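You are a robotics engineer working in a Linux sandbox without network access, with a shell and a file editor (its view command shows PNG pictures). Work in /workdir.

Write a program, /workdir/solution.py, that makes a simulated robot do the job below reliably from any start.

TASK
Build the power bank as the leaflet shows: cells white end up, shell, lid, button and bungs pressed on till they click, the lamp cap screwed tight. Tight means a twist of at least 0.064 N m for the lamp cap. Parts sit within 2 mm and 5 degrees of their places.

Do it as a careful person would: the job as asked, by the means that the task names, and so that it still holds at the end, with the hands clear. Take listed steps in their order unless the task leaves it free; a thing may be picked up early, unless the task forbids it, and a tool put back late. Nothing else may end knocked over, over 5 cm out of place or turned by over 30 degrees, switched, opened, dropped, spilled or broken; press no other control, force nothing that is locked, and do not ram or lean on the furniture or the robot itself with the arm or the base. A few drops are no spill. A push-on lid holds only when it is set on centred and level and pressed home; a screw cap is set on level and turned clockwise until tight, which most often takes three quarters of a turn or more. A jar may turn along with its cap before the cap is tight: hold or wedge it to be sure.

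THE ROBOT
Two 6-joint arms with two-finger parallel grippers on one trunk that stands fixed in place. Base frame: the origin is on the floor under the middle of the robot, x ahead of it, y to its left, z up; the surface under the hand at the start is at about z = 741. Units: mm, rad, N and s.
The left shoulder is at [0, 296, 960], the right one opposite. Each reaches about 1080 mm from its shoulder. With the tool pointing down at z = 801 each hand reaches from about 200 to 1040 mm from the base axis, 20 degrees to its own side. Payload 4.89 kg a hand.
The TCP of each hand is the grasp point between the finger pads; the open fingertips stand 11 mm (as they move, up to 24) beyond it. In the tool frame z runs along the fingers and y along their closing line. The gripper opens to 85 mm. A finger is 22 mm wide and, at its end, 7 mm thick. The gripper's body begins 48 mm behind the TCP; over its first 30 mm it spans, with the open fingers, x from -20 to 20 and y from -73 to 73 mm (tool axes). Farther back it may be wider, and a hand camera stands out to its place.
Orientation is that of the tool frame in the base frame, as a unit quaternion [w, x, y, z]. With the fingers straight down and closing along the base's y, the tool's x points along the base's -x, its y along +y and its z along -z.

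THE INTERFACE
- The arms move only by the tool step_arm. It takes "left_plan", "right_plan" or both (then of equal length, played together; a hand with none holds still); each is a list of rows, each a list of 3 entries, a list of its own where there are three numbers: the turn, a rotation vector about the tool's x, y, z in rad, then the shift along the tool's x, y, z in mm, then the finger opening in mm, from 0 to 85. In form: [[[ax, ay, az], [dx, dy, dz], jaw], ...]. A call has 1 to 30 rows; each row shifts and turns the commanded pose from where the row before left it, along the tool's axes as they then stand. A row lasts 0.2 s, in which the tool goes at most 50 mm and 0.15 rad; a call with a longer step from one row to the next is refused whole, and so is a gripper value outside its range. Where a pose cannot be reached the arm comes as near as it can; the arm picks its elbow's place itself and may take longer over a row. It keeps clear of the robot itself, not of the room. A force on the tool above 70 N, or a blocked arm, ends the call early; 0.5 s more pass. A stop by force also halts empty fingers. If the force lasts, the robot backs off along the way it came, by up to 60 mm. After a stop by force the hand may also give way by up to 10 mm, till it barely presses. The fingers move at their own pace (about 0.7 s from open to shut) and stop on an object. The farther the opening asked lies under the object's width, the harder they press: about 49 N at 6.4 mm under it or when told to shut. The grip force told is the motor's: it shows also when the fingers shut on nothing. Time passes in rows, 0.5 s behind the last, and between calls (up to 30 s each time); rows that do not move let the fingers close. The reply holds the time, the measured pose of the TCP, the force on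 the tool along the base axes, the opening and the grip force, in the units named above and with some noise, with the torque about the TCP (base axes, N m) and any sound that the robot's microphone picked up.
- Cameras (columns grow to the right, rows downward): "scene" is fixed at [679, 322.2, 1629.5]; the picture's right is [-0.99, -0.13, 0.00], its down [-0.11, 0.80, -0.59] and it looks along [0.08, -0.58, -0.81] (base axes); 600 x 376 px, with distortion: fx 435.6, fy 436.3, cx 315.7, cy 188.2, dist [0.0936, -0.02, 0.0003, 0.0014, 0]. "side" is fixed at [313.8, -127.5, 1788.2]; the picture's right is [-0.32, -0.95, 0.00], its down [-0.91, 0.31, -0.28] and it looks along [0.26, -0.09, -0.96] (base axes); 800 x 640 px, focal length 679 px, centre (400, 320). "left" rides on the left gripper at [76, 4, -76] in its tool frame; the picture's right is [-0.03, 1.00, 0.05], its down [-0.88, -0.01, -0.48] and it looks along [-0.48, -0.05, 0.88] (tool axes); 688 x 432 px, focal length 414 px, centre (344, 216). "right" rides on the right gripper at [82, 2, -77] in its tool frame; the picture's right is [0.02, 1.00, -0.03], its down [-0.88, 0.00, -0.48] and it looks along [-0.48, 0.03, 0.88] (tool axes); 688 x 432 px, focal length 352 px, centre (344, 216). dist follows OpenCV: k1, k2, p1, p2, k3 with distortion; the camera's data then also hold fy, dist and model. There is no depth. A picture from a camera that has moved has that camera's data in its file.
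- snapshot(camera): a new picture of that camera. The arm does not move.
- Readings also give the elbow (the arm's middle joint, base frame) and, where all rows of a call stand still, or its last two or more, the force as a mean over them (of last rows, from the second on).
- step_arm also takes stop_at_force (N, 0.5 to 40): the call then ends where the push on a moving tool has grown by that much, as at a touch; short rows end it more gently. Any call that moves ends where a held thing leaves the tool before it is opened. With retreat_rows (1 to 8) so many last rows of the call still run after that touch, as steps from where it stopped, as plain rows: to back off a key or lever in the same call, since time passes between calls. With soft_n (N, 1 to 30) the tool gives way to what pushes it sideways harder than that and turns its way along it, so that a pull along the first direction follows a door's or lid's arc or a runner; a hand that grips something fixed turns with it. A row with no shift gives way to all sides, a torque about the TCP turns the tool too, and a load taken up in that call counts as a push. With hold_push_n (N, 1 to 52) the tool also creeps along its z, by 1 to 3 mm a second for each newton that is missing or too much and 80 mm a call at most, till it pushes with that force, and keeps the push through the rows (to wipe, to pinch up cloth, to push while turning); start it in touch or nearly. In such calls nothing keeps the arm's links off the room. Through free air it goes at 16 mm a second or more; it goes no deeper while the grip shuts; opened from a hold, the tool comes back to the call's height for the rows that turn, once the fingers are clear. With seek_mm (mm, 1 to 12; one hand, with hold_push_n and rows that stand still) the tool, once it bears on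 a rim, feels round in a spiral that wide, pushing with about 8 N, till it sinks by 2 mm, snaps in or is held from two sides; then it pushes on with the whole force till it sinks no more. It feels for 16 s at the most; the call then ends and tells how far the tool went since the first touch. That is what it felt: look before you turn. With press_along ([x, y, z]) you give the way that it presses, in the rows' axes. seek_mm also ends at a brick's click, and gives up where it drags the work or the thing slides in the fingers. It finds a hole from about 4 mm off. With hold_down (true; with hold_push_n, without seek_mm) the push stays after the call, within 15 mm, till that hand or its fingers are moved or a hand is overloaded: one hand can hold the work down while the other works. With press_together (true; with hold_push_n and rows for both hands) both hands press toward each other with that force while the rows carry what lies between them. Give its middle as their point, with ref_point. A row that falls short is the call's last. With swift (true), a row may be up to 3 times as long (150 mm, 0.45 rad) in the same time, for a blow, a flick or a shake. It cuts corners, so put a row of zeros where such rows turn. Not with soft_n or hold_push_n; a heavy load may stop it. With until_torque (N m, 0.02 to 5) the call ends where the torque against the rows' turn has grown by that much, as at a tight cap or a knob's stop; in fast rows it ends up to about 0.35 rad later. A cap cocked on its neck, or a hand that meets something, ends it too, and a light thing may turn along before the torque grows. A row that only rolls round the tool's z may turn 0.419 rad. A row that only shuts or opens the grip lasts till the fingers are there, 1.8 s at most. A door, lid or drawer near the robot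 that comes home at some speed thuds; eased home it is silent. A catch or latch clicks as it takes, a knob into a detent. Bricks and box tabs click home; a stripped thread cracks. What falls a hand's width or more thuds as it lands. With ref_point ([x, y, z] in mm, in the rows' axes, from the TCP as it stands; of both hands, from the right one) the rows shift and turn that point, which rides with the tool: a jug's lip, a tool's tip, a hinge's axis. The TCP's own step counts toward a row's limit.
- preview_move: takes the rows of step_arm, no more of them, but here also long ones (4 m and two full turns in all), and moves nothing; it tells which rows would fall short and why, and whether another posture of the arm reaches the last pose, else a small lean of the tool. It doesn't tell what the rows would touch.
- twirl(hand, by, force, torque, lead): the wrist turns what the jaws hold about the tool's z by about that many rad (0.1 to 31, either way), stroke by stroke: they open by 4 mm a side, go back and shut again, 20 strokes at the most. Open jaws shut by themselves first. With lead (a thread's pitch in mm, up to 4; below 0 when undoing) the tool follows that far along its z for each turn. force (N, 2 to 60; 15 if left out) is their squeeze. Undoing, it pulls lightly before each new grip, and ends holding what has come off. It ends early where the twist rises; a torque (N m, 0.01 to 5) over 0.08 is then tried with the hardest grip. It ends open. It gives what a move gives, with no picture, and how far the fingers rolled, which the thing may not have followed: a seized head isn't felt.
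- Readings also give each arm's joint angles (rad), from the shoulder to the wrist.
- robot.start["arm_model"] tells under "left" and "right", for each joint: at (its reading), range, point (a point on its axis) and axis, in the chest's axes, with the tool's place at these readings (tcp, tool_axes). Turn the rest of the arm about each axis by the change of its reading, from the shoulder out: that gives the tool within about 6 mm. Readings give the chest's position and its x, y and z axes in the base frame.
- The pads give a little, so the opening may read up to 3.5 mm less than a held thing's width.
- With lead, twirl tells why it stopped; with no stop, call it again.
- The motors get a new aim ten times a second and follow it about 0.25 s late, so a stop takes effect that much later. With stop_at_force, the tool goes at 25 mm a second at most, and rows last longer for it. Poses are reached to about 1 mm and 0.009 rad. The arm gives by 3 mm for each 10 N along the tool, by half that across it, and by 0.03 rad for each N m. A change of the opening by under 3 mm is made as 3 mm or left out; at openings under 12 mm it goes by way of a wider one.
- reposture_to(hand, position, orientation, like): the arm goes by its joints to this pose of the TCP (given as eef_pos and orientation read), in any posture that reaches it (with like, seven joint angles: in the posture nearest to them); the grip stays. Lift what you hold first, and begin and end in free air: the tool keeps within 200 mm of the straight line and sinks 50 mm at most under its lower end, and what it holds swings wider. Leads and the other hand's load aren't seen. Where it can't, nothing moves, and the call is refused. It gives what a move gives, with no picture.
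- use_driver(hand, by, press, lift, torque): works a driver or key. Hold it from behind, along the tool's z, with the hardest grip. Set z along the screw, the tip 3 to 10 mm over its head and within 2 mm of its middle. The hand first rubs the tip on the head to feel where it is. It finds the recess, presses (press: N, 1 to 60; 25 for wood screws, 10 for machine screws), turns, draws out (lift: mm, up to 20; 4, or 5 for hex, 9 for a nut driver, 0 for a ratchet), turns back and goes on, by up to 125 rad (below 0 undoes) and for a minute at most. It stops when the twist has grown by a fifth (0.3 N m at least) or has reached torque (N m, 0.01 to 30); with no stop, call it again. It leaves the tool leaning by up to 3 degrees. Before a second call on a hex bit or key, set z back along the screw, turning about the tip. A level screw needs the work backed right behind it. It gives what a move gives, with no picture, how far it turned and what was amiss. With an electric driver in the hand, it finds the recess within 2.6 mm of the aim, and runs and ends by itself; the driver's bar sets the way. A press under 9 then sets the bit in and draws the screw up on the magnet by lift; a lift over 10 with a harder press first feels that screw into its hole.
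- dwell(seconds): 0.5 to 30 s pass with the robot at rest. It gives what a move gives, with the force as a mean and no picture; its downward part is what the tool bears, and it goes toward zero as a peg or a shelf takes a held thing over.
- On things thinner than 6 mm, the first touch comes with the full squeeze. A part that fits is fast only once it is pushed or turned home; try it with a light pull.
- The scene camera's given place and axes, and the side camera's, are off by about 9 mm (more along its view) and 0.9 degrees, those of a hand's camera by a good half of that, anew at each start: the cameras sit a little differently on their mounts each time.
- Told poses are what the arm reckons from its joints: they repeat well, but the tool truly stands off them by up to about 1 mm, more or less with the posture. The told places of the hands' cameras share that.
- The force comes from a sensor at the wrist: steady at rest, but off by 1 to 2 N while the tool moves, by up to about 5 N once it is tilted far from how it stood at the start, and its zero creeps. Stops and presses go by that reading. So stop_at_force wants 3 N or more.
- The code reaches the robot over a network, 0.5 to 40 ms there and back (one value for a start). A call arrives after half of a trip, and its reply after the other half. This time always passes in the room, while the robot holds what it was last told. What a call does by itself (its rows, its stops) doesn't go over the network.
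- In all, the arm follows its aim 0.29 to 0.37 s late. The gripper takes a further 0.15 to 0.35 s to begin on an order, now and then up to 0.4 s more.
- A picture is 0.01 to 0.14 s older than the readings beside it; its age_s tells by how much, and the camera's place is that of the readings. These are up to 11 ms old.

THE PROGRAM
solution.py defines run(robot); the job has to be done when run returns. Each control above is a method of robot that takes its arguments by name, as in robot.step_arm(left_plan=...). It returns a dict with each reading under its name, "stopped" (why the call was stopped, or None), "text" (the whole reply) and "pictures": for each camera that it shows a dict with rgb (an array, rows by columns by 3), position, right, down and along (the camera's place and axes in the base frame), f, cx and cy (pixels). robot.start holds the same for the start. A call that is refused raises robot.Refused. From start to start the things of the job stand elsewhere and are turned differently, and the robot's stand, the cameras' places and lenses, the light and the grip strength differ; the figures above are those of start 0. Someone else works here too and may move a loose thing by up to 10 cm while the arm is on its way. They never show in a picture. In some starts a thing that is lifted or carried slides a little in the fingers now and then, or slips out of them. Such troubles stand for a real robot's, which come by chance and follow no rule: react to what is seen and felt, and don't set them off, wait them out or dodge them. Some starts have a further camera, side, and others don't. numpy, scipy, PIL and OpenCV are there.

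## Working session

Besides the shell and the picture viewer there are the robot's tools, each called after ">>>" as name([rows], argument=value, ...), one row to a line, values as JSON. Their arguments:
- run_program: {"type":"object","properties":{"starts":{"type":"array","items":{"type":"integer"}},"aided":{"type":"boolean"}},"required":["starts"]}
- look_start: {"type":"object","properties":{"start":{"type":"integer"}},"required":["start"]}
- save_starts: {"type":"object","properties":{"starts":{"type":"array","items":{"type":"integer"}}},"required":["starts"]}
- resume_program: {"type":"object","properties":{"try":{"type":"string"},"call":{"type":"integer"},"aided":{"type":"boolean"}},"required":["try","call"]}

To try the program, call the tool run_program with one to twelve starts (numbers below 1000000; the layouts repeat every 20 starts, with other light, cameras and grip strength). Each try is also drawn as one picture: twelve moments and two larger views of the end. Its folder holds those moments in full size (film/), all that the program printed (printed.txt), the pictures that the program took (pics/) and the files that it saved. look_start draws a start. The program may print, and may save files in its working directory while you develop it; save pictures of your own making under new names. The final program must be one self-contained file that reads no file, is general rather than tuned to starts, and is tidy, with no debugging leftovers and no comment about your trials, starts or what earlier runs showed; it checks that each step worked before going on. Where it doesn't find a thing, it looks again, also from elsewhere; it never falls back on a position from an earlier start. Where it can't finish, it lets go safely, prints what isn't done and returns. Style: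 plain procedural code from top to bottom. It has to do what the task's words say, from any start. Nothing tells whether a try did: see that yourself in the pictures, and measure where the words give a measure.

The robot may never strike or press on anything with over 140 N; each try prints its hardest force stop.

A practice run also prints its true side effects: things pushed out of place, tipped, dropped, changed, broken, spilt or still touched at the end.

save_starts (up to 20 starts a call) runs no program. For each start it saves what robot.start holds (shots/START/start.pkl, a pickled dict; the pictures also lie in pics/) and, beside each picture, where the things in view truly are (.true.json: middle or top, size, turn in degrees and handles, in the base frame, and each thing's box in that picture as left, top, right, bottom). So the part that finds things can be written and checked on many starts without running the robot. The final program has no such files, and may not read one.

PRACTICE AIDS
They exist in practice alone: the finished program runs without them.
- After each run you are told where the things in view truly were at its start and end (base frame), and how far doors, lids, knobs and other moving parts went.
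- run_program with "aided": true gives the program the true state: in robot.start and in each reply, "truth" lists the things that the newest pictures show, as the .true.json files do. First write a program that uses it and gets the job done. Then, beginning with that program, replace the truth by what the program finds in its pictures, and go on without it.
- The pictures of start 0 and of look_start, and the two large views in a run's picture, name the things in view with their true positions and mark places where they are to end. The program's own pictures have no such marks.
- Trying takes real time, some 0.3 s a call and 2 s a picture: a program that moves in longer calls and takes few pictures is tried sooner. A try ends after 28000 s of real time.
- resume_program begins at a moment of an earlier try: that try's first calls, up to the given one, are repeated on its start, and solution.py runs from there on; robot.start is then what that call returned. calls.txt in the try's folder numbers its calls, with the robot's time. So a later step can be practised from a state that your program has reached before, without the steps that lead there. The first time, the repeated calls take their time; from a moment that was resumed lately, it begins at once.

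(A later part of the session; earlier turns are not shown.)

>>> run_program(starts=[88,99,93,83,87,89,92,95,98], aided=true)

```text
start 88: the program ran to its end; ended at 1436 s after 731 calls; force stops 0; side effects: none; picture: runs/030_start88/film.png
truly, at the start (base frame, mm): purple cell middle [492.0, 132.0, 769.0], turned -62.0 degrees; purple cell middle [727.0, 173.0, 773.0], turned -170.0 degrees; purple cell middle [687.0, 136.0, 773.0], turned 14.0 degrees; purple cell middle [727.0, 136.0, 773.0], turned -81.0 degrees; purple cell middle [687.0, 99.0, 773.0], turned -151.0 degrees; purple cell middle [726.0, 98.0, 773.0], turned 125.0 degrees; purple cell middle [668.0, -6.0, 769.0], turned -156.0 degrees; purple cell middle [671.0, -143.0, 769.0], turned -123.0 degrees; fibre divider middle [850.0, 47.0, 772.0], turned -113.0 degrees; charging board middle [834.0, 9.0, 777.0], turned -113.0 degrees; cell spacer middle [845.0, -138.0, 756.0], turned 95.0 degrees; contact plate middle [831.0, 161.0, 744.0], turned 166.0 degrees; case shell middle [938.0, -462.0, 765.0], turned 121.0 degrees; case lid middle [769.0, -329.0, 747.0], turned -171.0 degrees; lamp cap middle [655.0, -320.0, 746.0], turned 13.0 degrees; button cap middle [597.0, -186.0, 744.0], turned -101.0 degrees
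truly, at the end (base frame, mm): purple cell middle [770.0, -102.0, 781.0], turned -106.0 degrees; purple cell middle [770.0, -126.0, 781.0], turned 116.0 degrees; purple cell middle [746.0, -150.0, 781.0], turned 41.0 degrees; purple cell middle [770.0, -149.0, 781.0], turned -155.0 degrees; purple cell middle [746.0, -173.0, 781.0], turned -105.0 degrees; purple cell middle [770.0, -173.0, 781.0], turned 51.0 degrees; purple cell middle [746.0, -126.0, 781.0], turned -111.0 degrees; purple cell middle [745.0, -103.0, 781.0], turned -123.0 degrees; fibre divider middle [758.0, -188.0, 779.0], turned -90.0 degrees; charging board middle [758.0, -204.0, 784.0], turned -90.0 degrees; cell spacer middle [758.0, -138.0, 811.0], turned 91.0 degrees; contact plate middle [759.0, -137.0, 817.0], turned 91.0 degrees; case shell middle [758.0, -154.0, 788.0], turned 91.0 degrees; case lid middle [758.0, -154.0, 828.0], turned -90.0 degrees; lamp cap middle [758.0, -115.0, 838.0], turned -93.0 degrees; button cap middle [758.0, -159.0, 836.0], turned -91.0 degrees
the cell slipped out of the fingers
the shell slipped out of the fingers
the power bank is built

start 99: the program ran to its end; ended at 1378 s after 754 calls; force stops 0; side effects: none; picture: runs/030_start99/film.png
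truly, at the start (base frame, mm): purple cell middle [725.0, 8.0, 774.0], turned -38.0 degrees; purple cell middle [613.0, -54.0, 779.0], turned -51.0 degrees; purple cell middle [579.0, -103.0, 779.0], turned 52.0 degrees; purple cell middle [622.0, -95.0, 779.0], turned -143.0 degrees; purple cell middle [587.0, -144.0, 779.0], turned 141.0 degrees; purple cell middle [630.0, -136.0, 779.0], turned -133.0 degrees; purple cell middle [533.0, -336.0, 774.0], turned 170.0 degrees; purple cell middle [651.0, -495.0, 774.0], turned 72.0 degrees; fibre divider middle [776.0, -142.0, 777.0], turned -62.0 degrees; charging board middle [798.0, -182.0, 783.0], turned -62.0 degrees; cell spacer middle [933.0, -113.0, 749.0], turned -47.0 degrees; contact plate middle [815.0, -399.0, 755.0], turned 76.0 degrees; case shell middle [815.0, -704.0, 769.0], turned 46.0 degrees; case lid middle [460.0, -411.0, 749.0], turned -138.0 degrees; lamp cap middle [626.0, -288.0, 748.0], turned 83.0 degrees; button cap middle [687.0, -533.0, 746.0], turned -58.0 degrees
truly, at the end (base frame, mm): purple cell middle [682.0, -297.0, 787.0], turned -6.0 degrees; purple cell middle [708.0, -303.0, 787.0], turned -139.0 degrees; purple cell middle [676.0, -322.0, 787.0], turned 69.0 degrees; purple cell middle [670.0, -348.0, 787.0], turned -126.0 degrees; purple cell middle [702.0, -329.0, 787.0], turned 68.0 degrees; purple cell middle [696.0, -354.0, 787.0], turned 154.0 degrees; purple cell middle [715.0, -278.0, 787.0], turned 157.0 degrees; purple cell middle [688.0, -272.0, 787.0], turned 89.0 degrees; fibre divider middle [678.0, -371.0, 785.0], turned 77.0 degrees; charging board middle [675.0, -385.0, 791.0], turned 77.0 degrees; cell spacer middle [692.0, -313.0, 821.0], turned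 77.0 degrees; contact plate middle [692.0, -313.0, 828.0], turned 77.0 degrees; case shell middle [688.0, -330.0, 795.0], turned 77.0 degrees; case lid middle [688.0, -330.0, 839.0], turned -104.0 degrees; lamp cap middle [698.0, -288.0, 851.0], turned -142.0 degrees; button cap middle [687.0, -335.0, 848.0], turned -39.0 degrees
the shell lies otherwise than it seemed
the shell slipped out of the fingers
the bung slipped out of the fingers
the power bank is built

start 93: the program ran to its end; ended at 1342 s after 710 calls; force stops 0; side effects: none; picture: runs/030_start93/film.png
truly, at the start (base frame, mm): purple cell middle [563.0, 159.0, 784.0], turned -113.0 degrees; purple cell middle [694.0, 278.0, 788.0], turned 154.0 degrees; purple cell middle [666.0, 222.0, 788.0], turned -88.0 degrees; purple cell middle [709.0, 237.0, 788.0], turned 28.0 degrees; purple cell middle [681.0, 181.0, 788.0], turned 132.0 degrees; purple cell middle [724.0, 197.0, 788.0], turned -99.0 degrees; purple cell middle [696.0, 141.0, 788.0], turned -103.0 degrees; purple cell middle [858.0, 111.0, 784.0], turned 76.0 degrees; fibre divider middle [800.0, 222.0, 787.0], turned -71.0 degrees; charging board middle [816.0, 178.0, 793.0], turned -71.0 degrees; cell spacer middle [872.0, 368.0, 758.0], turned -177.0 degrees; contact plate middle [909.0, -5.0, 765.0], turned -53.0 degrees; case shell middle [1078.0, -283.0, 779.0], turned -144.0 degrees; case lid middle [901.0, -337.0, 758.0], turned -101.0 degrees; lamp cap middle [930.0, -155.0, 757.0], turned 45.0 degrees; button cap middle [740.0, -88.0, 754.0], turned -153.0 degrees
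truly, at the end (base frame, mm): purple cell middle [753.0, 51.0, 797.0], turned -130.0 degrees; purple cell middle [792.0, 4.0, 797.0], turned 77.0 degrees; purple cell middle [780.0, 57.0, 797.0], turned -135.0 degrees; purple cell middle [798.0, -22.0, 797.0], turned -34.0 degrees; purple cell middle [758.0, 24.0, 797.0], turned 160.0 degrees; purple cell middle [770.0, -28.0, 797.0], turned -56.0 degrees; purple cell middle [786.0, 31.0, 797.0], turned -165.0 degrees; purple cell middle [765.0, -2.0, 797.0], turned 135.0 degrees; fibre divider middle [789.0, -44.0, 795.0], turned -77.0 degrees; charging board middle [794.0, -65.0, 801.0], turned -77.0 degrees; cell spacer middle [775.0, 14.0, 832.0], turned -77.0 degrees; contact plate middle [775.0, 14.0, 840.0], turned -77.0 degrees; case shell middle [780.0, -4.0, 805.0], turned -77.0 degrees; case lid middle [780.0, -4.0, 851.0], turned -77.0 degrees; lamp cap middle [769.0, 40.0, 863.0], turned 165.0 degrees; button cap middle [781.0, -9.0, 860.0], turned -162.0 degrees
the power bank is built

start 83: the program ran to its end; ended at 1301 s after 795 calls; force stops 0; side effects: none; picture: runs/030_start83/film.png
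truly, at the start (base frame, mm): purple cell middle [615.0, 6.0, 768.0], turned -133.0 degrees; purple cell middle [713.0, 159.0, 772.0], turned -131.0 degrees; purple cell middle [688.0, 109.0, 772.0], turned -10.0 degrees; purple cell middle [726.0, 123.0, 772.0], turned 142.0 degrees; purple cell middle [702.0, 73.0, 772.0], turned 138.0 degrees; purple cell middle [739.0, 87.0, 772.0], turned -111.0 degrees; purple cell middle [715.0, 37.0, 772.0], turned 68.0 degrees; purple cell middle [858.0, -101.0, 768.0], turned -61.0 degrees; fibre divider middle [858.0, 32.0, 770.0], turned -101.0 degrees; charging board middle [850.0, -9.0, 776.0], turned -101.0 degrees; cell spacer middle [912.0, -158.0, 755.0], turned 103.0 degrees; contact plate middle [875.0, 169.0, 742.0], turned 16.0 degrees; case shell middle [842.0, -465.0, 763.0], turned 84.0 degrees; case lid middle [609.0, -198.0, 745.0], turned -70.0 degrees; lamp cap middle [760.0, -399.0, 744.0], turned 153.0 degrees; button cap middle [864.0, -201.0, 742.0], turned -84.0 degrees
truly, at the end (base frame, mm): purple cell middle [772.0, -121.0, 779.0], turned -165.0 degrees; purple cell middle [747.0, -145.0, 779.0], turned -115.0 degrees; purple cell middle [773.0, -168.0, 779.0], turned -98.0 degrees; purple cell middle [772.0, -145.0, 779.0], turned 54.0 degrees; purple cell middle [749.0, -194.0, 779.0], turned 152.0 degrees; purple cell middle [748.0, -170.0, 779.0], turned -64.0 degrees; purple cell middle [773.0, -192.0, 779.0], turned -7.0 degrees; purple cell middle [747.0, -121.0, 779.0], turned -60.0 degrees; fibre divider middle [762.0, -209.0, 778.0], turned -89.0 degrees; charging board middle [762.0, -225.0, 783.0], turned -88.0 degrees; cell spacer middle [760.0, -157.0, 811.0], turned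 -88.0 degrees; contact plate middle [760.0, -157.0, 817.0], turned -89.0 degrees; case shell middle [760.0, -174.0, 787.0], turned 92.0 degrees; case lid middle [760.0, -174.0, 828.0], turned -88.0 degrees; lamp cap middle [759.0, -133.0, 838.0], turned 148.0 degrees; button cap middle [760.0, -178.0, 836.0], turned -136.0 degrees
the power bank is built

start 87: the program ran to its end; ended at 103 s after 53 calls; force stops 0; side effects: none; picture: runs/030_start87/film.png
truly, at the start (base frame, mm): purple cell middle [646.0, -33.0, 769.0], turned -105.0 degrees; purple cell middle [632.0, -104.0, 773.0], turned 138.0 degrees; purple cell middle [587.0, -132.0, 773.0], turned -158.0 degrees; purple cell middle [624.0, -141.0, 773.0], turned 52.0 degrees; purple cell middle [579.0, -168.0, 773.0], turned -146.0 degrees; purple cell middle [617.0, -177.0, 773.0], turned 5.0 degrees; purple cell middle [571.0, -205.0, 773.0], turned 114.0 degrees; purple cell middle [519.0, -297.0, 769.0], turned 156.0 degrees; fibre divider middle [708.0, -198.0, 772.0], turned -100.0 degrees; charging board middle [701.0, -238.0, 777.0], turned -100.0 degrees; cell spacer middle [436.0, -190.0, 747.0], turned -80.0 degrees; contact plate middle [714.0, -420.0, 754.0], turned -99.0 degrees; case shell middle [610.0, -655.0, 776.0], turned -97.0 degrees; case lid middle [381.0, -343.0, 747.0], turned -153.0 degrees; lamp cap middle [613.0, -526.0, 746.0], turned -144.0 degrees; button cap middle [696.0, -421.0, 744.0], turned -121.0 degrees
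truly, at the end (base frame, mm): purple cell middle [646.0, -33.0, 769.0], turned -105.0 degrees; purple cell middle [632.0, -104.0, 773.0], turned 138.0 degrees; purple cell middle [587.0, -132.0, 773.0], turned -158.0 degrees; purple cell middle [624.0, -141.0, 773.0], turned 52.0 degrees; purple cell middle [579.0, -168.0, 773.0], turned -146.0 degrees; purple cell middle [617.0, -177.0, 773.0], turned 5.0 degrees; purple cell middle [571.0, -205.0, 773.0], turned 114.0 degrees; purple cell middle [519.0, -297.0, 769.0], turned 156.0 degrees; fibre divider middle [708.0, -198.0, 772.0], turned -100.0 degrees; charging board middle [701.0, -238.0, 777.0], turned -100.0 degrees; cell spacer middle [436.0, -190.0, 747.0], turned -80.0 degrees; contact plate middle [714.0, -420.0, 754.0], turned -99.0 degrees; case shell middle [610.0, -655.0, 776.0], turned -97.0 degrees; case lid middle [381.0, -343.0, 747.0], turned -153.0 degrees; lamp cap middle [613.0, -526.0, 746.0], turned -144.0 degrees; button cap middle [696.0, -421.0, 744.0], turned -121.0 degrees
no free way for the left hand
no free way for the left hand
no free way for the left hand
no free way for the left hand
no free way for the left hand
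no free way for the left hand
no free way for the left hand
no free way for the left hand
no free way for the left hand
no free way for the left hand
no free way for the left hand
no free way for the left hand
the cell could not be fitted
no free way for the left hand
no free way for the left hand
not done: cell, cell, cell, cell, cell, cell, cell, cell, divider, board, spacer, plate, shell, lid, button, cap, bung, bung

start 89: the program ran to its end; ended at 81 s after 41 calls; force stops 0; side effects: none; picture: runs/030_start89/film.png
truly, at the start (base frame, mm): purple cell middle [526.0, 116.0, 779.0], turned -6.0 degrees; purple cell middle [672.0, -9.0, 779.0], turned -26.0 degrees; purple cell middle [521.0, 3.0, 783.0], turned 7.0 degrees; purple cell middle [559.0, 19.0, 783.0], turned 172.0 degrees; purple cell middle [537.0, -34.0, 783.0], turned 117.0 degrees; purple cell middle [575.0, -17.0, 783.0], turned -79.0 degrees; purple cell middle [496.0, -246.0, 779.0], turned 127.0 degrees; purple cell middle [561.0, -148.0, 779.0], turned -15.0 degrees; fibre divider middle [774.0, -43.0, 781.0], turned -71.0 degrees; charging board middle [789.0, -84.0, 787.0], turned -71.0 degrees; cell spacer middle [760.0, -345.0, 765.0], turned 92.0 degrees; contact plate middle [752.0, 60.0, 752.0], turned -115.0 degrees; case shell middle [757.0, -501.0, 786.0], turned -101.0 degrees; case lid middle [558.0, -409.0, 755.0], turned -40.0 degrees; lamp cap middle [845.0, -569.0, 754.0], turned 161.0 degrees; button cap middle [561.0, -255.0, 751.0], turned 115.0 degrees
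truly, at the end (base frame, mm): purple cell middle [526.0, 116.0, 779.0], turned -6.0 degrees; purple cell middle [672.0, -9.0, 779.0], turned -26.0 degrees; purple cell middle [521.0, 3.0, 783.0], turned 7.0 degrees; purple cell middle [559.0, 19.0, 783.0], turned 172.0 degrees; purple cell middle [537.0, -34.0, 783.0], turned 117.0 degrees; purple cell middle [575.0, -17.0, 783.0], turned -79.0 degrees; purple cell middle [496.0, -246.0, 779.0], turned 127.0 degrees; purple cell middle [561.0, -148.0, 779.0], turned -15.0 degrees; fibre divider middle [774.0, -43.0, 781.0], turned -71.0 degrees; charging board middle [789.0, -84.0, 787.0], turned -71.0 degrees; cell spacer middle [760.0, -345.0, 765.0], turned 92.0 degrees; contact plate middle [752.0, 60.0, 752.0], turned -115.0 degrees; case shell middle [757.0, -501.0, 786.0], turned -101.0 degrees; case lid middle [558.0, -409.0, 755.0], turned -40.0 degrees; lamp cap middle [845.0, -569.0, 754.0], turned 161.0 degrees; button cap middle [561.0, -255.0, 751.0], turned 115.0 degrees
no free way for the left hand
no free way for the left hand
no free way for the left hand
no free way for the left hand
no free way for the left hand
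no free way for the left hand
no free way for the left hand
no free way for the left hand
no free way for the left hand
no free way for the left hand
no free way for the left hand
no free way for the left hand
the cell could not be fitted
no free way for the left hand
no free way for the left hand
not done: cell, cell, cell, cell, cell, cell, cell, cell, divider, board, spacer, plate, shell, lid, button, cap, bung, bung

start 92: the program ran to its end; ended at 1404 s after 809 calls; force stops 0; side effects: none; picture: runs/030_start92/film.png
truly, at the start (base frame, mm): purple cell middle [535.0, 304.0, 768.0], turned -86.0 degrees; purple cell middle [667.0, 212.0, 772.0], turned -154.0 degrees; purple cell middle [615.0, 195.0, 772.0], turned 65.0 degrees; purple cell middle [651.0, 178.0, 772.0], turned -90.0 degrees; purple cell middle [599.0, 160.0, 772.0], turned -54.0 degrees; purple cell middle [635.0, 143.0, 772.0], turned -135.0 degrees; purple cell middle [633.0, -82.0, 768.0], turned -30.0 degrees; purple cell middle [788.0, 77.0, 768.0], turned 114.0 degrees; fibre divider middle [765.0, 165.0, 770.0], turned -66.0 degrees; charging board middle [782.0, 127.0, 775.0], turned -66.0 degrees; cell spacer middle [831.0, -25.0, 755.0], turned -77.0 degrees; contact plate middle [612.0, 13.0, 742.0], turned -12.0 degrees; case shell middle [863.0, -176.0, 763.0], turned 90.0 degrees; case lid middle [482.0, -150.0, 745.0], turned 66.0 degrees; lamp cap middle [759.0, -109.0, 744.0], turned -175.0 degrees; button cap middle [752.0, -226.0, 742.0], turned 70.0 degrees
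truly, at the end (base frame, mm): purple cell middle [686.0, 37.0, 779.0], turned -105.0 degrees; purple cell middle [715.0, 18.0, 779.0], turned 142.0 degrees; purple cell middle [720.0, -5.0, 779.0], turned -14.0 degrees; purple cell middle [696.0, -10.0, 779.0], turned -34.0 degrees; purple cell middle [701.0, -33.0, 779.0], turned 3.0 degrees; purple cell middle [691.0, 14.0, 779.0], turned -78.0 degrees; purple cell middle [711.0, 42.0, 779.0], turned -33.0 degrees; purple cell middle [725.0, -28.0, 779.0], turned 81.0 degrees; fibre divider middle [716.0, -46.0, 778.0], turned -79.0 degrees; charging board middle [719.0, -63.0, 783.0], turned -79.0 degrees; cell spacer middle [705.0, 4.0, 810.0], turned -79.0 degrees; contact plate middle [705.0, 4.0, 817.0], turned 101.0 degrees; case shell middle [709.0, -12.0, 786.0], turned 101.0 degrees; case lid middle [709.0, -12.0, 827.0], turned -78.0 degrees; lamp cap middle [701.0, 27.0, 838.0], turned -138.0 degrees; button cap middle [710.0, -17.0, 835.0], turned 87.0 degrees
the bung is no longer between the fingers
the power bank is built

start 95: the program ran to its end; ended at 1619 s after 843 calls; force stops 0; side effects: none; picture: runs/030_start95/film.png
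truly, at the start (base frame, mm): purple cell middle [541.0, 180.0, 777.0], turned 104.0 degrees; purple cell middle [656.0, 197.0, 777.0], turned -166.0 degrees; purple cell middle [614.0, 102.0, 781.0], turned 154.0 degrees; purple cell middle [657.0, 101.0, 781.0], turned -54.0 degrees; purple cell middle [613.0, 61.0, 781.0], turned 93.0 degrees; purple cell middle [656.0, 60.0, 781.0], turned 63.0 degrees; purple cell middle [619.0, -90.0, 777.0], turned -7.0 degrees; purple cell middle [869.0, -66.0, 777.0], turned 164.0 degrees; fibre divider middle [838.0, 178.0, 780.0], turned -75.0 degrees; charging board middle [849.0, 135.0, 785.0], turned -75.0 degrees; cell spacer middle [752.0, 275.0, 752.0], turned 37.0 degrees; contact plate middle [904.0, -16.0, 759.0], turned -57.0 degrees; case shell middle [967.0, -274.0, 785.0], turned -35.0 degrees; case lid middle [797.0, -184.0, 753.0], turned 57.0 degrees; lamp cap middle [824.0, -287.0, 752.0], turned 67.0 degrees; button cap middle [939.0, -119.0, 749.0], turned -163.0 degrees
truly, at the end (base frame, mm): purple cell middle [777.0, -37.0, 789.0], turned 21.0 degrees; purple cell middle [740.0, 8.0, 789.0], turned -109.0 degrees; purple cell middle [750.0, -42.0, 789.0], turned 176.0 degrees; purple cell middle [766.0, 13.0, 789.0], turned -117.0 degrees; purple cell middle [772.0, -12.0, 789.0], turned 90.0 degrees; purple cell middle [746.0, -17.0, 789.0], turned 119.0 degrees; purple cell middle [761.0, 39.0, 789.0], turned -10.0 degrees; purple cell middle [736.0, 32.0, 789.0], turned 176.0 degrees; fibre divider middle [768.0, -57.0, 788.0], turned -78.0 degrees; charging board middle [771.0, -76.0, 794.0], turned -78.0 degrees; cell spacer middle [756.0, -2.0, 823.0], turned 102.0 degrees; contact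 plate middle [755.0, -3.0, 830.0], turned 102.0 degrees; case shell middle [760.0, -20.0, 797.0], turned -78.0 degrees; case lid middle [760.0, -20.0, 841.0], turned -78.0 degrees; lamp cap middle [751.0, 22.0, 852.0], turned -33.0 degrees; button cap middle [761.0, -25.0, 850.0], turned -149.0 degrees
the cell slipped out of the fingers
the cell slipped out of the fingers
the cell slipped out of the fingers
the power bank is built

start 98: the program ran to its end; ended at 1125 s after 644 calls; force stops 0; side effects: none; picture: runs/030_start98/film.png
truly, at the start (base frame, mm): purple cell middle [530.0, -33.0, 781.0], turned 159.0 degrees; purple cell middle [770.0, 16.0, 785.0], turned 106.0 degrees; purple cell middle [723.0, -20.0, 785.0], turned 151.0 degrees; purple cell middle [765.0, -24.0, 785.0], turned -73.0 degrees; purple cell middle [718.0, -60.0, 785.0], turned 73.0 degrees; purple cell middle [761.0, -65.0, 785.0], turned -126.0 degrees; purple cell middle [714.0, -101.0, 785.0], turned -93.0 degrees; purple cell middle [653.0, -107.0, 781.0], turned -78.0 degrees; fibre divider middle [840.0, -95.0, 784.0], turned -99.0 degrees; charging board middle [833.0, -140.0, 789.0], turned -99.0 degrees; cell spacer middle [825.0, -295.0, 767.0], turned 85.0 degrees; contact plate middle [854.0, -20.0, 753.0], turned -34.0 degrees; case shell middle [790.0, -625.0, 776.0], turned 70.0 degrees; case lid middle [797.0, -454.0, 757.0], turned -103.0 degrees; lamp cap middle [901.0, -527.0, 756.0], turned -81.0 degrees; button cap middle [468.0, -359.0, 753.0], turned -71.0 degrees
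truly, at the end (base frame, mm): purple cell middle [752.0, -217.0, 793.0], turned 117.0 degrees; purple cell middle [747.0, -242.0, 793.0], turned 20.0 degrees; purple cell middle [722.0, -237.0, 793.0], turned -175.0 degrees; purple cell middle [712.0, -286.0, 793.0], turned -38.0 degrees; purple cell middle [717.0, -262.0, 793.0], turned 107.0 degrees; purple cell middle [738.0, -292.0, 793.0], turned 162.0 degrees; purple cell middle [743.0, -267.0, 793.0], turned -163.0 degrees; purple cell middle [726.0, -211.0, 793.0], turned -89.0 degrees; fibre divider middle [721.0, -308.0, 792.0], turned -101.0 degrees; charging board middle [718.0, -323.0, 797.0], turned -101.0 degrees; cell spacer middle [732.0, -252.0, 827.0], turned 79.0 degrees; contact plate middle [732.0, -252.0, 834.0], turned 79.0 degrees; case shell middle [729.0, -269.0, 801.0], turned 79.0 degrees; case lid middle [729.0, -269.0, 845.0], turned -101.0 degrees; lamp cap middle [737.0, -227.0, 856.0], turned 180.0 degrees; button cap middle [728.0, -274.0, 853.0], turned -49.0 degrees
the power bank is built
```

```bash
cd /workdir/dev && wc -l src/* && ls /workdir && ls /workdir/dev
```

```text
   95 src/a_base.py
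  152 src/b_parts.py
  136 src/c_arm.py
  170 src/d_move.py
  225 src/e_see.py
  113 src/f_setup.py
  421 src/g_find.py
   83 src/h_grasp.py
  193 src/i_carry.py
  205 src/j_build.py
 1793 total
dev
pics
runs
shots
solution.py
start0
b1.py
b2.py
b3.py
b4.py
b5.py
b6.py
b7.py
b8.py
build.sh
c1.py
c2.py
c3.py
c4.py
c5.py
c6.py
cal1.pkl
cv.py
d1.py
d2.py
d3.py
d4.py
d5.py
d6.py
d7.py
e1.py
ed.py
hook.py
k1.py
k2.py
k3.py
lib0.py
m1.py
m2.py
m3.py
mats.pkl
mk_things.py
mkresume.py
off.py
p1.py
p2.py
p3.py
p4.py
p5.py
p6.py
q.py
rep.sh
resume.py
scene_0.png
scene_12.png
scene_18.png
scene_6.png
sheet.py
show.py
side_0.png
side_12.png
side_16.png
side_4.png
side_8.png
src
src_028
st.py
st2.py
st3.py
st4.py
t1.py
t2.py
t3.py
t_gather.py
t_survey.py
things.pkl
tile.py
tr.py
truth.pkl
truth.py
v.png
v2.png
w.py
z.py
```

```bash
cd /workdir/dev && cat src/a_*.py src/b_*.py
```

```text
"""Builds the power bank on the cell holder that sits in the jig.

Poses are 4 x 4 matrices in mm. The sizes of parts are nominal and grow with the
kit's scale, which is measured on the holder. A part's origin is the middle of
its foot. The bench frame lies on the table under the holder, x to the right and
y away from the robot.
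"""
import re

import cv2
import numpy as np
from scipy.optimize import least_squares, minimize
from scipy.spatial.transform import Rotation

STATE = {}


class Trouble(Exception):
    """A step did not go as it should, and may be tried again."""


class Stuck(Exception):
    """The job cannot be finished."""


# ---------------------------------------------------------------- geometry

def shift(x, y, z):
    pose = np.eye(4)
    pose[:3, 3] = x, y, z
    return pose


def spin(x, y, z):
    pose = np.eye(4)
    pose[:3, :3] = cv2.Rodrigues(np.array([x, y, z], float))[0]
    return pose


def invert(pose):
    back = np.eye(4)
    back[:3, :3] = pose[:3, :3].T
    back[:3, 3] = -pose[:3, 3] @ pose[:3, :3]
    return back


def apply(pose, points):
    return np.asarray(points, float) @ pose[:3, :3].T + pose[:3, 3]


def rotation_vector(pose):
    return Rotation.from_matrix(pose[:3, :3]).as_rotvec()


def yaw_of(pose):
    return np.arctan2(pose[1, 0], pose[0, 0])


def tilt_of(pose):
    return np.arccos(np.clip(pose[2, 2], -1, 1))


def upright(point, yaw):
    return shift(*point) @ spin(0, 0, yaw)


def length(vector):
    return np.linalg.norm(vector, axis=-1)


def unit(vector):
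    return vector / np.maximum(length(vector), 1e-9)[..., None]


def box(size_x, size_y, low, high, x=0.0, y=0.0):
    return np.array([[x + i * size_x, y + j * size_y, z]
                     for z in (low, high) for i, j in ((-.5, -.5), (.5, -.5), (.5, .5), (-.5, .5))])


def rectangle(size_x, size_y, z, x=0.0, y=0.0):
    return box(size_x, size_y, z, z, x, y)[:4]


def circle(radius, z, x=0.0, y=0.0):
    angles = np.arange(24) * np.pi / 12
    return np.stack([x + radius * np.cos(angles), y + radius * np.sin(angles), np.full(24, float(z))], 1)


def drum(radius, low, high, x=0.0, y=0.0):
    return np.vstack([circle(radius, low, x, y), circle(radius, high, x, y)])


DOWN = spin(0, np.pi, 0)


# ---------------------------------------------------------------- the parts

def loop(points, colour, sign=1, **more):
    """A convex outline; sign tells whether its inside is higher (1) or lower (-1) in that channel."""
    return {"points": points, "channel": colour, "sign": sign, **more}


def solid(size_x, size_y, low, high, x=0.0, y=0.0, radius=0.0):
    """An upright block with rounded corners."""
    return x, y, (low + high) / 2, size_x / 2, size_y / 2, (high - low) / 2, radius


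def post(radius, low, high, x=0.0, y=0.0):
    return solid(2 * radius, 2 * radius, low, high, x, y, radius)


STEEP, FLAT = (0, -.2, .25), (.5, .75, -.45, 1.0)      # tilts of the tool; those above 0 lift the camera


def hold(width, low, high, points=((0, 0),), yaws=(0,), tilts=STEEP + FLAT[:2], asides=(0,), cost=0, **more):
    """Places for the pads, which reach down to low on faces that end at high.

    spare: how much wider the fingers open; squeeze: how much narrower they shut;
    fetch: it serves only to bring the part nearer; frame: the part is turned by this first.
    """
    return [{"width": width, "low": low, "high": high, "point": point, "yaw": yaw, "tilt": tilt, "aside": aside,
             "cost": cost + 8 * abs(tilt) + 0.1 * abs(aside), "spare": 12, "squeeze": 20, "fetch": False,
             "frame": np.eye(4), **more} for point in points for yaw in yaws for tilt in tilts for aside in asides]


CELL_GRID = [(x, y) for x in (-37.5, -12.5, 12.5, 37.5) for y in (-13, 13)]
CELLS_X = -17.25        # the middle of the cells on the holder, whose origin is level with its sockets' floors
HOLDER_TOP = 12.1
NECK_X = -42.2          # the lamp's neck on the lid
STANDING = np.eye(4)
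ON_END, ON_SIDE = spin(0, np.pi / 2, 0), spin(-np.pi / 2, 0, 0)
BOTH_WAYS, ACROSS, ALL_ROUND = (0, np.pi), (np.pi / 2, -np.pi / 2), np.arange(24) * np.pi / 12
CARDS, SMALL = ("divider", "board"), ("button", "cap", "bung")
PORTS = [loop(rectangle(5, 12, 73, 0, y), "grey", -1, round=1) for y in (-12, 12)]
SLANTS = (-1.1, -.9, -.7, .7, .9, 1.1)

# count: how many the power bank takes; hull: the body as it shows; solids: the room it takes up;
# turns: the turns that leave it the same; colour: its paint; coat: the painted bodies, if not the hull;
# sought: the ways of lying in which the paint finds it at a glance; rests: how it may be laid on the table;
# loops: the outlines that show on it as it stands; held: those that show elsewhere, if they differ;
# ends: a bright and a dark place that tell its ends apart, and the way they face; holds: where to take it.
PARTS = {
    "holder": {
        "count": 1, "hull": box(135.6, 50, 0, HOLDER_TOP), "turns": (0,),
        "solids": [solid(135.6, 50, 0, HOLDER_TOP), solid(156, 74, -12, 4), solid(200, 22, -12, -2)],
        "loops": [loop(circle(6.05, 0, x + CELLS_X, y), "grey", well=(HOLDER_TOP, 8.6)) for x, y in CELL_GRID]},
    "shell": {
        "count": 1, "hull": box(141, 55, 0, 80), "turns": BOTH_WAYS,
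        "colour": "teal", "sought": [STANDING, ON_SIDE], "rests": [STANDING, ON_SIDE],
        "solids": [solid(141, 2, 0, 80, 0, y) for y in (-26.5, 26.5)] + [solid(2, 55, 0, 80, x) for x in (-69.5, 69.5)],
        "loops": [loop(box(141, 55, 0, 80), "teal")],
        "holds": hold(55, 60, 80)
        + [way for rim, frame in ((80, STANDING), (0, DOWN)) for depth, cost in ((22, 0), (13, 4))
           for way in hold(2, rim - depth, rim, [(69.5, 0)], ACROSS, SLANTS, (0, -5, 5), cost,
                           spare=16, fetch=True, frame=frame)]
        + [way for side in (-1, 1) for way in hold(80, 5, 27.5, [(x, 40 * side) for x in (0, -40, 40)], BOTH_WAYS,
                                                   fetch=True, frame=spin(-side * np.pi / 2, 0, 0))]
        + hold(55, 60, 80, [(-45, 0), (45, 0)], cost=3, fetch=True)},
    "lid": {
        "count": 1, "hull": box(141, 55.5, 6, 11.5), "turns": (0,), "rests": [STANDING],
        "solids": [solid(141, 55.5, 0, 11.5), post(8.5, 11, 17, NECK_X), post(2.5, 11, 17, 4.5)],
        "loops": [loop(box(141, 55.5, 6, 11.5), "grey", -1, round=4), loop(circle(8.45, 17, NECK_X), "grey")],
        "holds": hold(55, 6, 11.5, yaws=BOTH_WAYS) + hold(55, 4, 11.5, [(-40, 0), (40, 0)], BOTH_WAYS, cost=3, fetch=True)},
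    "spacer": {
        "count": 1, "hull": box(99.2, 49.3, 0, 10), "turns": BOTH_WAYS, "rests": [STANDING],
        "solids": [solid(99.2, 49.3, 0, 10), post(2, 10, 16, -25), post(2, 10, 16, 25)],
        "loops": [loop(circle(5.45, 10, x, y), "grey", -1) for x, y in CELL_GRID],
        "held": [loop(circle(5.45, 10, x, y), "grey", 0) for x, y in CELL_GRID]
        + [loop(box(99, 49, 0, 10), "grey", 0, round=4)],
        "holds": hold(49, 2.5, 10) + hold(49, 2.5, 10, [(-30, 0), (30, 0)], cost=3, fetch=True)},
    "plate": {
        "count": 1, "hull": box(91.3, 39.7, 0, 1.7), "turns": BOTH_WAYS,
        "colour": "orange", "sought": [STANDING], "rests": [STANDING],
        "solids": [solid(91.3, 39.7, 0, 1.7), solid(21.6, 13.7, 0, 10)],
        "loops": [loop(box(91.3, 39.7, 0, 1.7), "warm", round=4), loop(box(21.6, 13.7, 2, 9.9), "lemon", round=2)],
        "holds": hold(14, 3.8, 10) + hold(21.8, 3.8, 10, yaws=ACROSS[:1], cost=2)},
    "cell": {
        "count": 8, "hull": drum(9, 0, 65), "turns": ALL_ROUND, "colour": "purple", "rests": [STANDING, ON_END],
        "solids": [post(9, 0, 65)],
        "loops": [loop(drum(9, 0.5, 64), "purple"), loop(circle(7.15, 64), "grey")],
        "ends": (circle(5.4, 64), circle(1.2, 64.5), 1),
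        "holds": hold(18, 46, 64, asides=(0, -5.5, 5.5), spare=9)
        + hold(18, 26, 40, tilts=(0,), cost=5, spare=9, fetch=True)
        + hold(65, -5, 5, [(0, 32.5)], BOTH_WAYS, asides=(0, -6, 6), cost=5, fetch=True, frame=ON_SIDE)},
    "divider": {
        "count": 1, "hull": box(1.8, 42, 0, 62), "turns": BOTH_WAYS,
        "colour": "red", "sought": [STANDING], "rests": [ON_END],
        "solids": [solid(1.8, 42, 0, 62)],
        "loops": [loop(box(1.8, 42, 0, 62), "red")],
        "holds": hold(42, 42, 62, asides=(0, -4, 4), squeeze=2.5)
        + hold(42, 10, 30, tilts=(0,), cost=5, squeeze=2.5, fetch=True)},
    "board": {
        "count": 1, "hull": box(7, 42, 0, 73), "turns": BOTH_WAYS,
        "colour": "green", "coat": [box(1.6, 41.6, 0, 66)], "rests": [ON_END],
        "solids": [solid(7, 42, 0, 73)],
        "loops": PORTS, "held": PORTS + [loop(box(1.6, 41.6, 0, 66), "green", round=2)],
        "ends": (box(0, 24, 63, 65), box(0, 24, 1, 3), 0),
        "holds": hold(41.6, 46, 66) + hold(41.6, 10, 30, tilts=(0,), cost=5, fetch=True)},
    "cap": {
        "count": 1, "hull": drum(14, 0, 11), "turns": ALL_ROUND, "rests": [STANDING],
        "solids": [post(14, 0, 15)],
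        "loops": [loop(circle(13.9, 11), "grey")],
        "held": [loop(drum(13.9, 0, 11), "grey", 0), loop(circle(13.9, 11), "grey", 0)],
        "holds": hold(27.7, 3.5, 11, tilts=(0,)) + hold(27.7, 2.5, 11, tilts=STEEP + FLAT, fetch=True)},
    "button": {
        "count": 1, "hull": drum(7.15, 0, 9.6), "turns": ALL_ROUND,
        "colour": "orange", "sought": [STANDING], "rests": [STANDING, ON_END],
        "solids": [post(7.15, 0, 9.6)],
        "loops": [loop(drum(7.15, 0, 9.6), "warm")],
        "ends": (circle(5.4, 0), circle(1, 0), -1),
        "holds": hold(14.8, 3, 9.6, tilts=STEEP) + hold(14.8, 2, 7.6, tilts=STEEP + FLAT, asides=(0, -5, 5), fetch=True)},
    "bung": {
        "count": 2, "hull": box(12, 18, 4.8, 12.8), "turns": BOTH_WAYS,
        "colour": "yellow", "coat": [box(11.6, 17.4, 4.8, 12.8), box(5.5, 12, 0, 4.8)],
        "sought": [STANDING], "rests": [STANDING, ON_END, ON_SIDE],
        "solids": [solid(11.6, 17.4, 0, 12.8, radius=1.5)],
        "loops": [loop(box(11.6, 17.4, 5.1, 12.6), "warm", round=2)],
        "holds": hold(11.4, 6.5, 12.8, yaws=ACROSS[:1], tilts=STEEP, asides=(0, -3, 3))
        + [way for width, yaw, cost in ((11.4, np.pi / 2, 0), (17.4, 0, 0), (19.8, .58, 5), (19.8, -.58, 5))
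           for way in hold(width, 4, 12.8, yaws=(yaw,), tilts=STEEP + FLAT, cost=cost, fetch=True)]},
}


def stage(kind, place, entry, seated, push, finish=None):
    """A part's place on the holder; how far above it the part can first touch, and lies when it has gone in;
    the force that guides it in; how it is made fast."""
    return {"kind": kind, "place": place, "entry": entry, "seated": seated, "push": push, "finish": finish}


PROBES = ((0, 0), (0, 0), (0, 1), (0, -1), (1, 0), (-1, 0), (0, 0), (1, 1), (-1, -1), (1, -1), (-1, 1), (2.2, 0), (-2.2, 0),
          (0, 2.2), (0, -2.2))
PUSHES = (15, 22, 28, 34, 40, 46, 52)       # N; the last two are more than a grip holds
TWIST = 0.16            # N m; well over what the cap needs, as the wrist's reading is noisy
THREAD = 3.2            # how far the cap sinks as it is screwed on
STEPS = [stage("cell", (x + CELLS_X, y, 0), HOLDER_TOP, 4, 10) for x, y in CELL_GRID] + [
    stage("divider", (38, 0, 0), HOLDER_TOP, 4, 5),
    stage("board", (56, 0, 0), HOLDER_TOP, 4, 8),
    stage("spacer", (CELLS_X, 0, 57), 8, 2.5, 8),
    stage("plate", (CELLS_X, 0, 67), 6, 2.5, 6),
    stage("shell", (0, 0, 0), 74, 4, 10, "click"),
    stage("lid", (0.2, 0, 74), 6, 3.5, 8, "click"),
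    stage("button", (4.7, 0, 86), 4.5, 2.8, 4, "click"),
    stage("cap", (NECK_X + 0.3, 0, 89.5), 1.5, 1, 3, "screw"),
    stage("bung", (56, -12, 81.7), 5, 7, 4, "click"),
    stage("bung", (56, 12, 81.7), 5, 7, 4, "click")]
```

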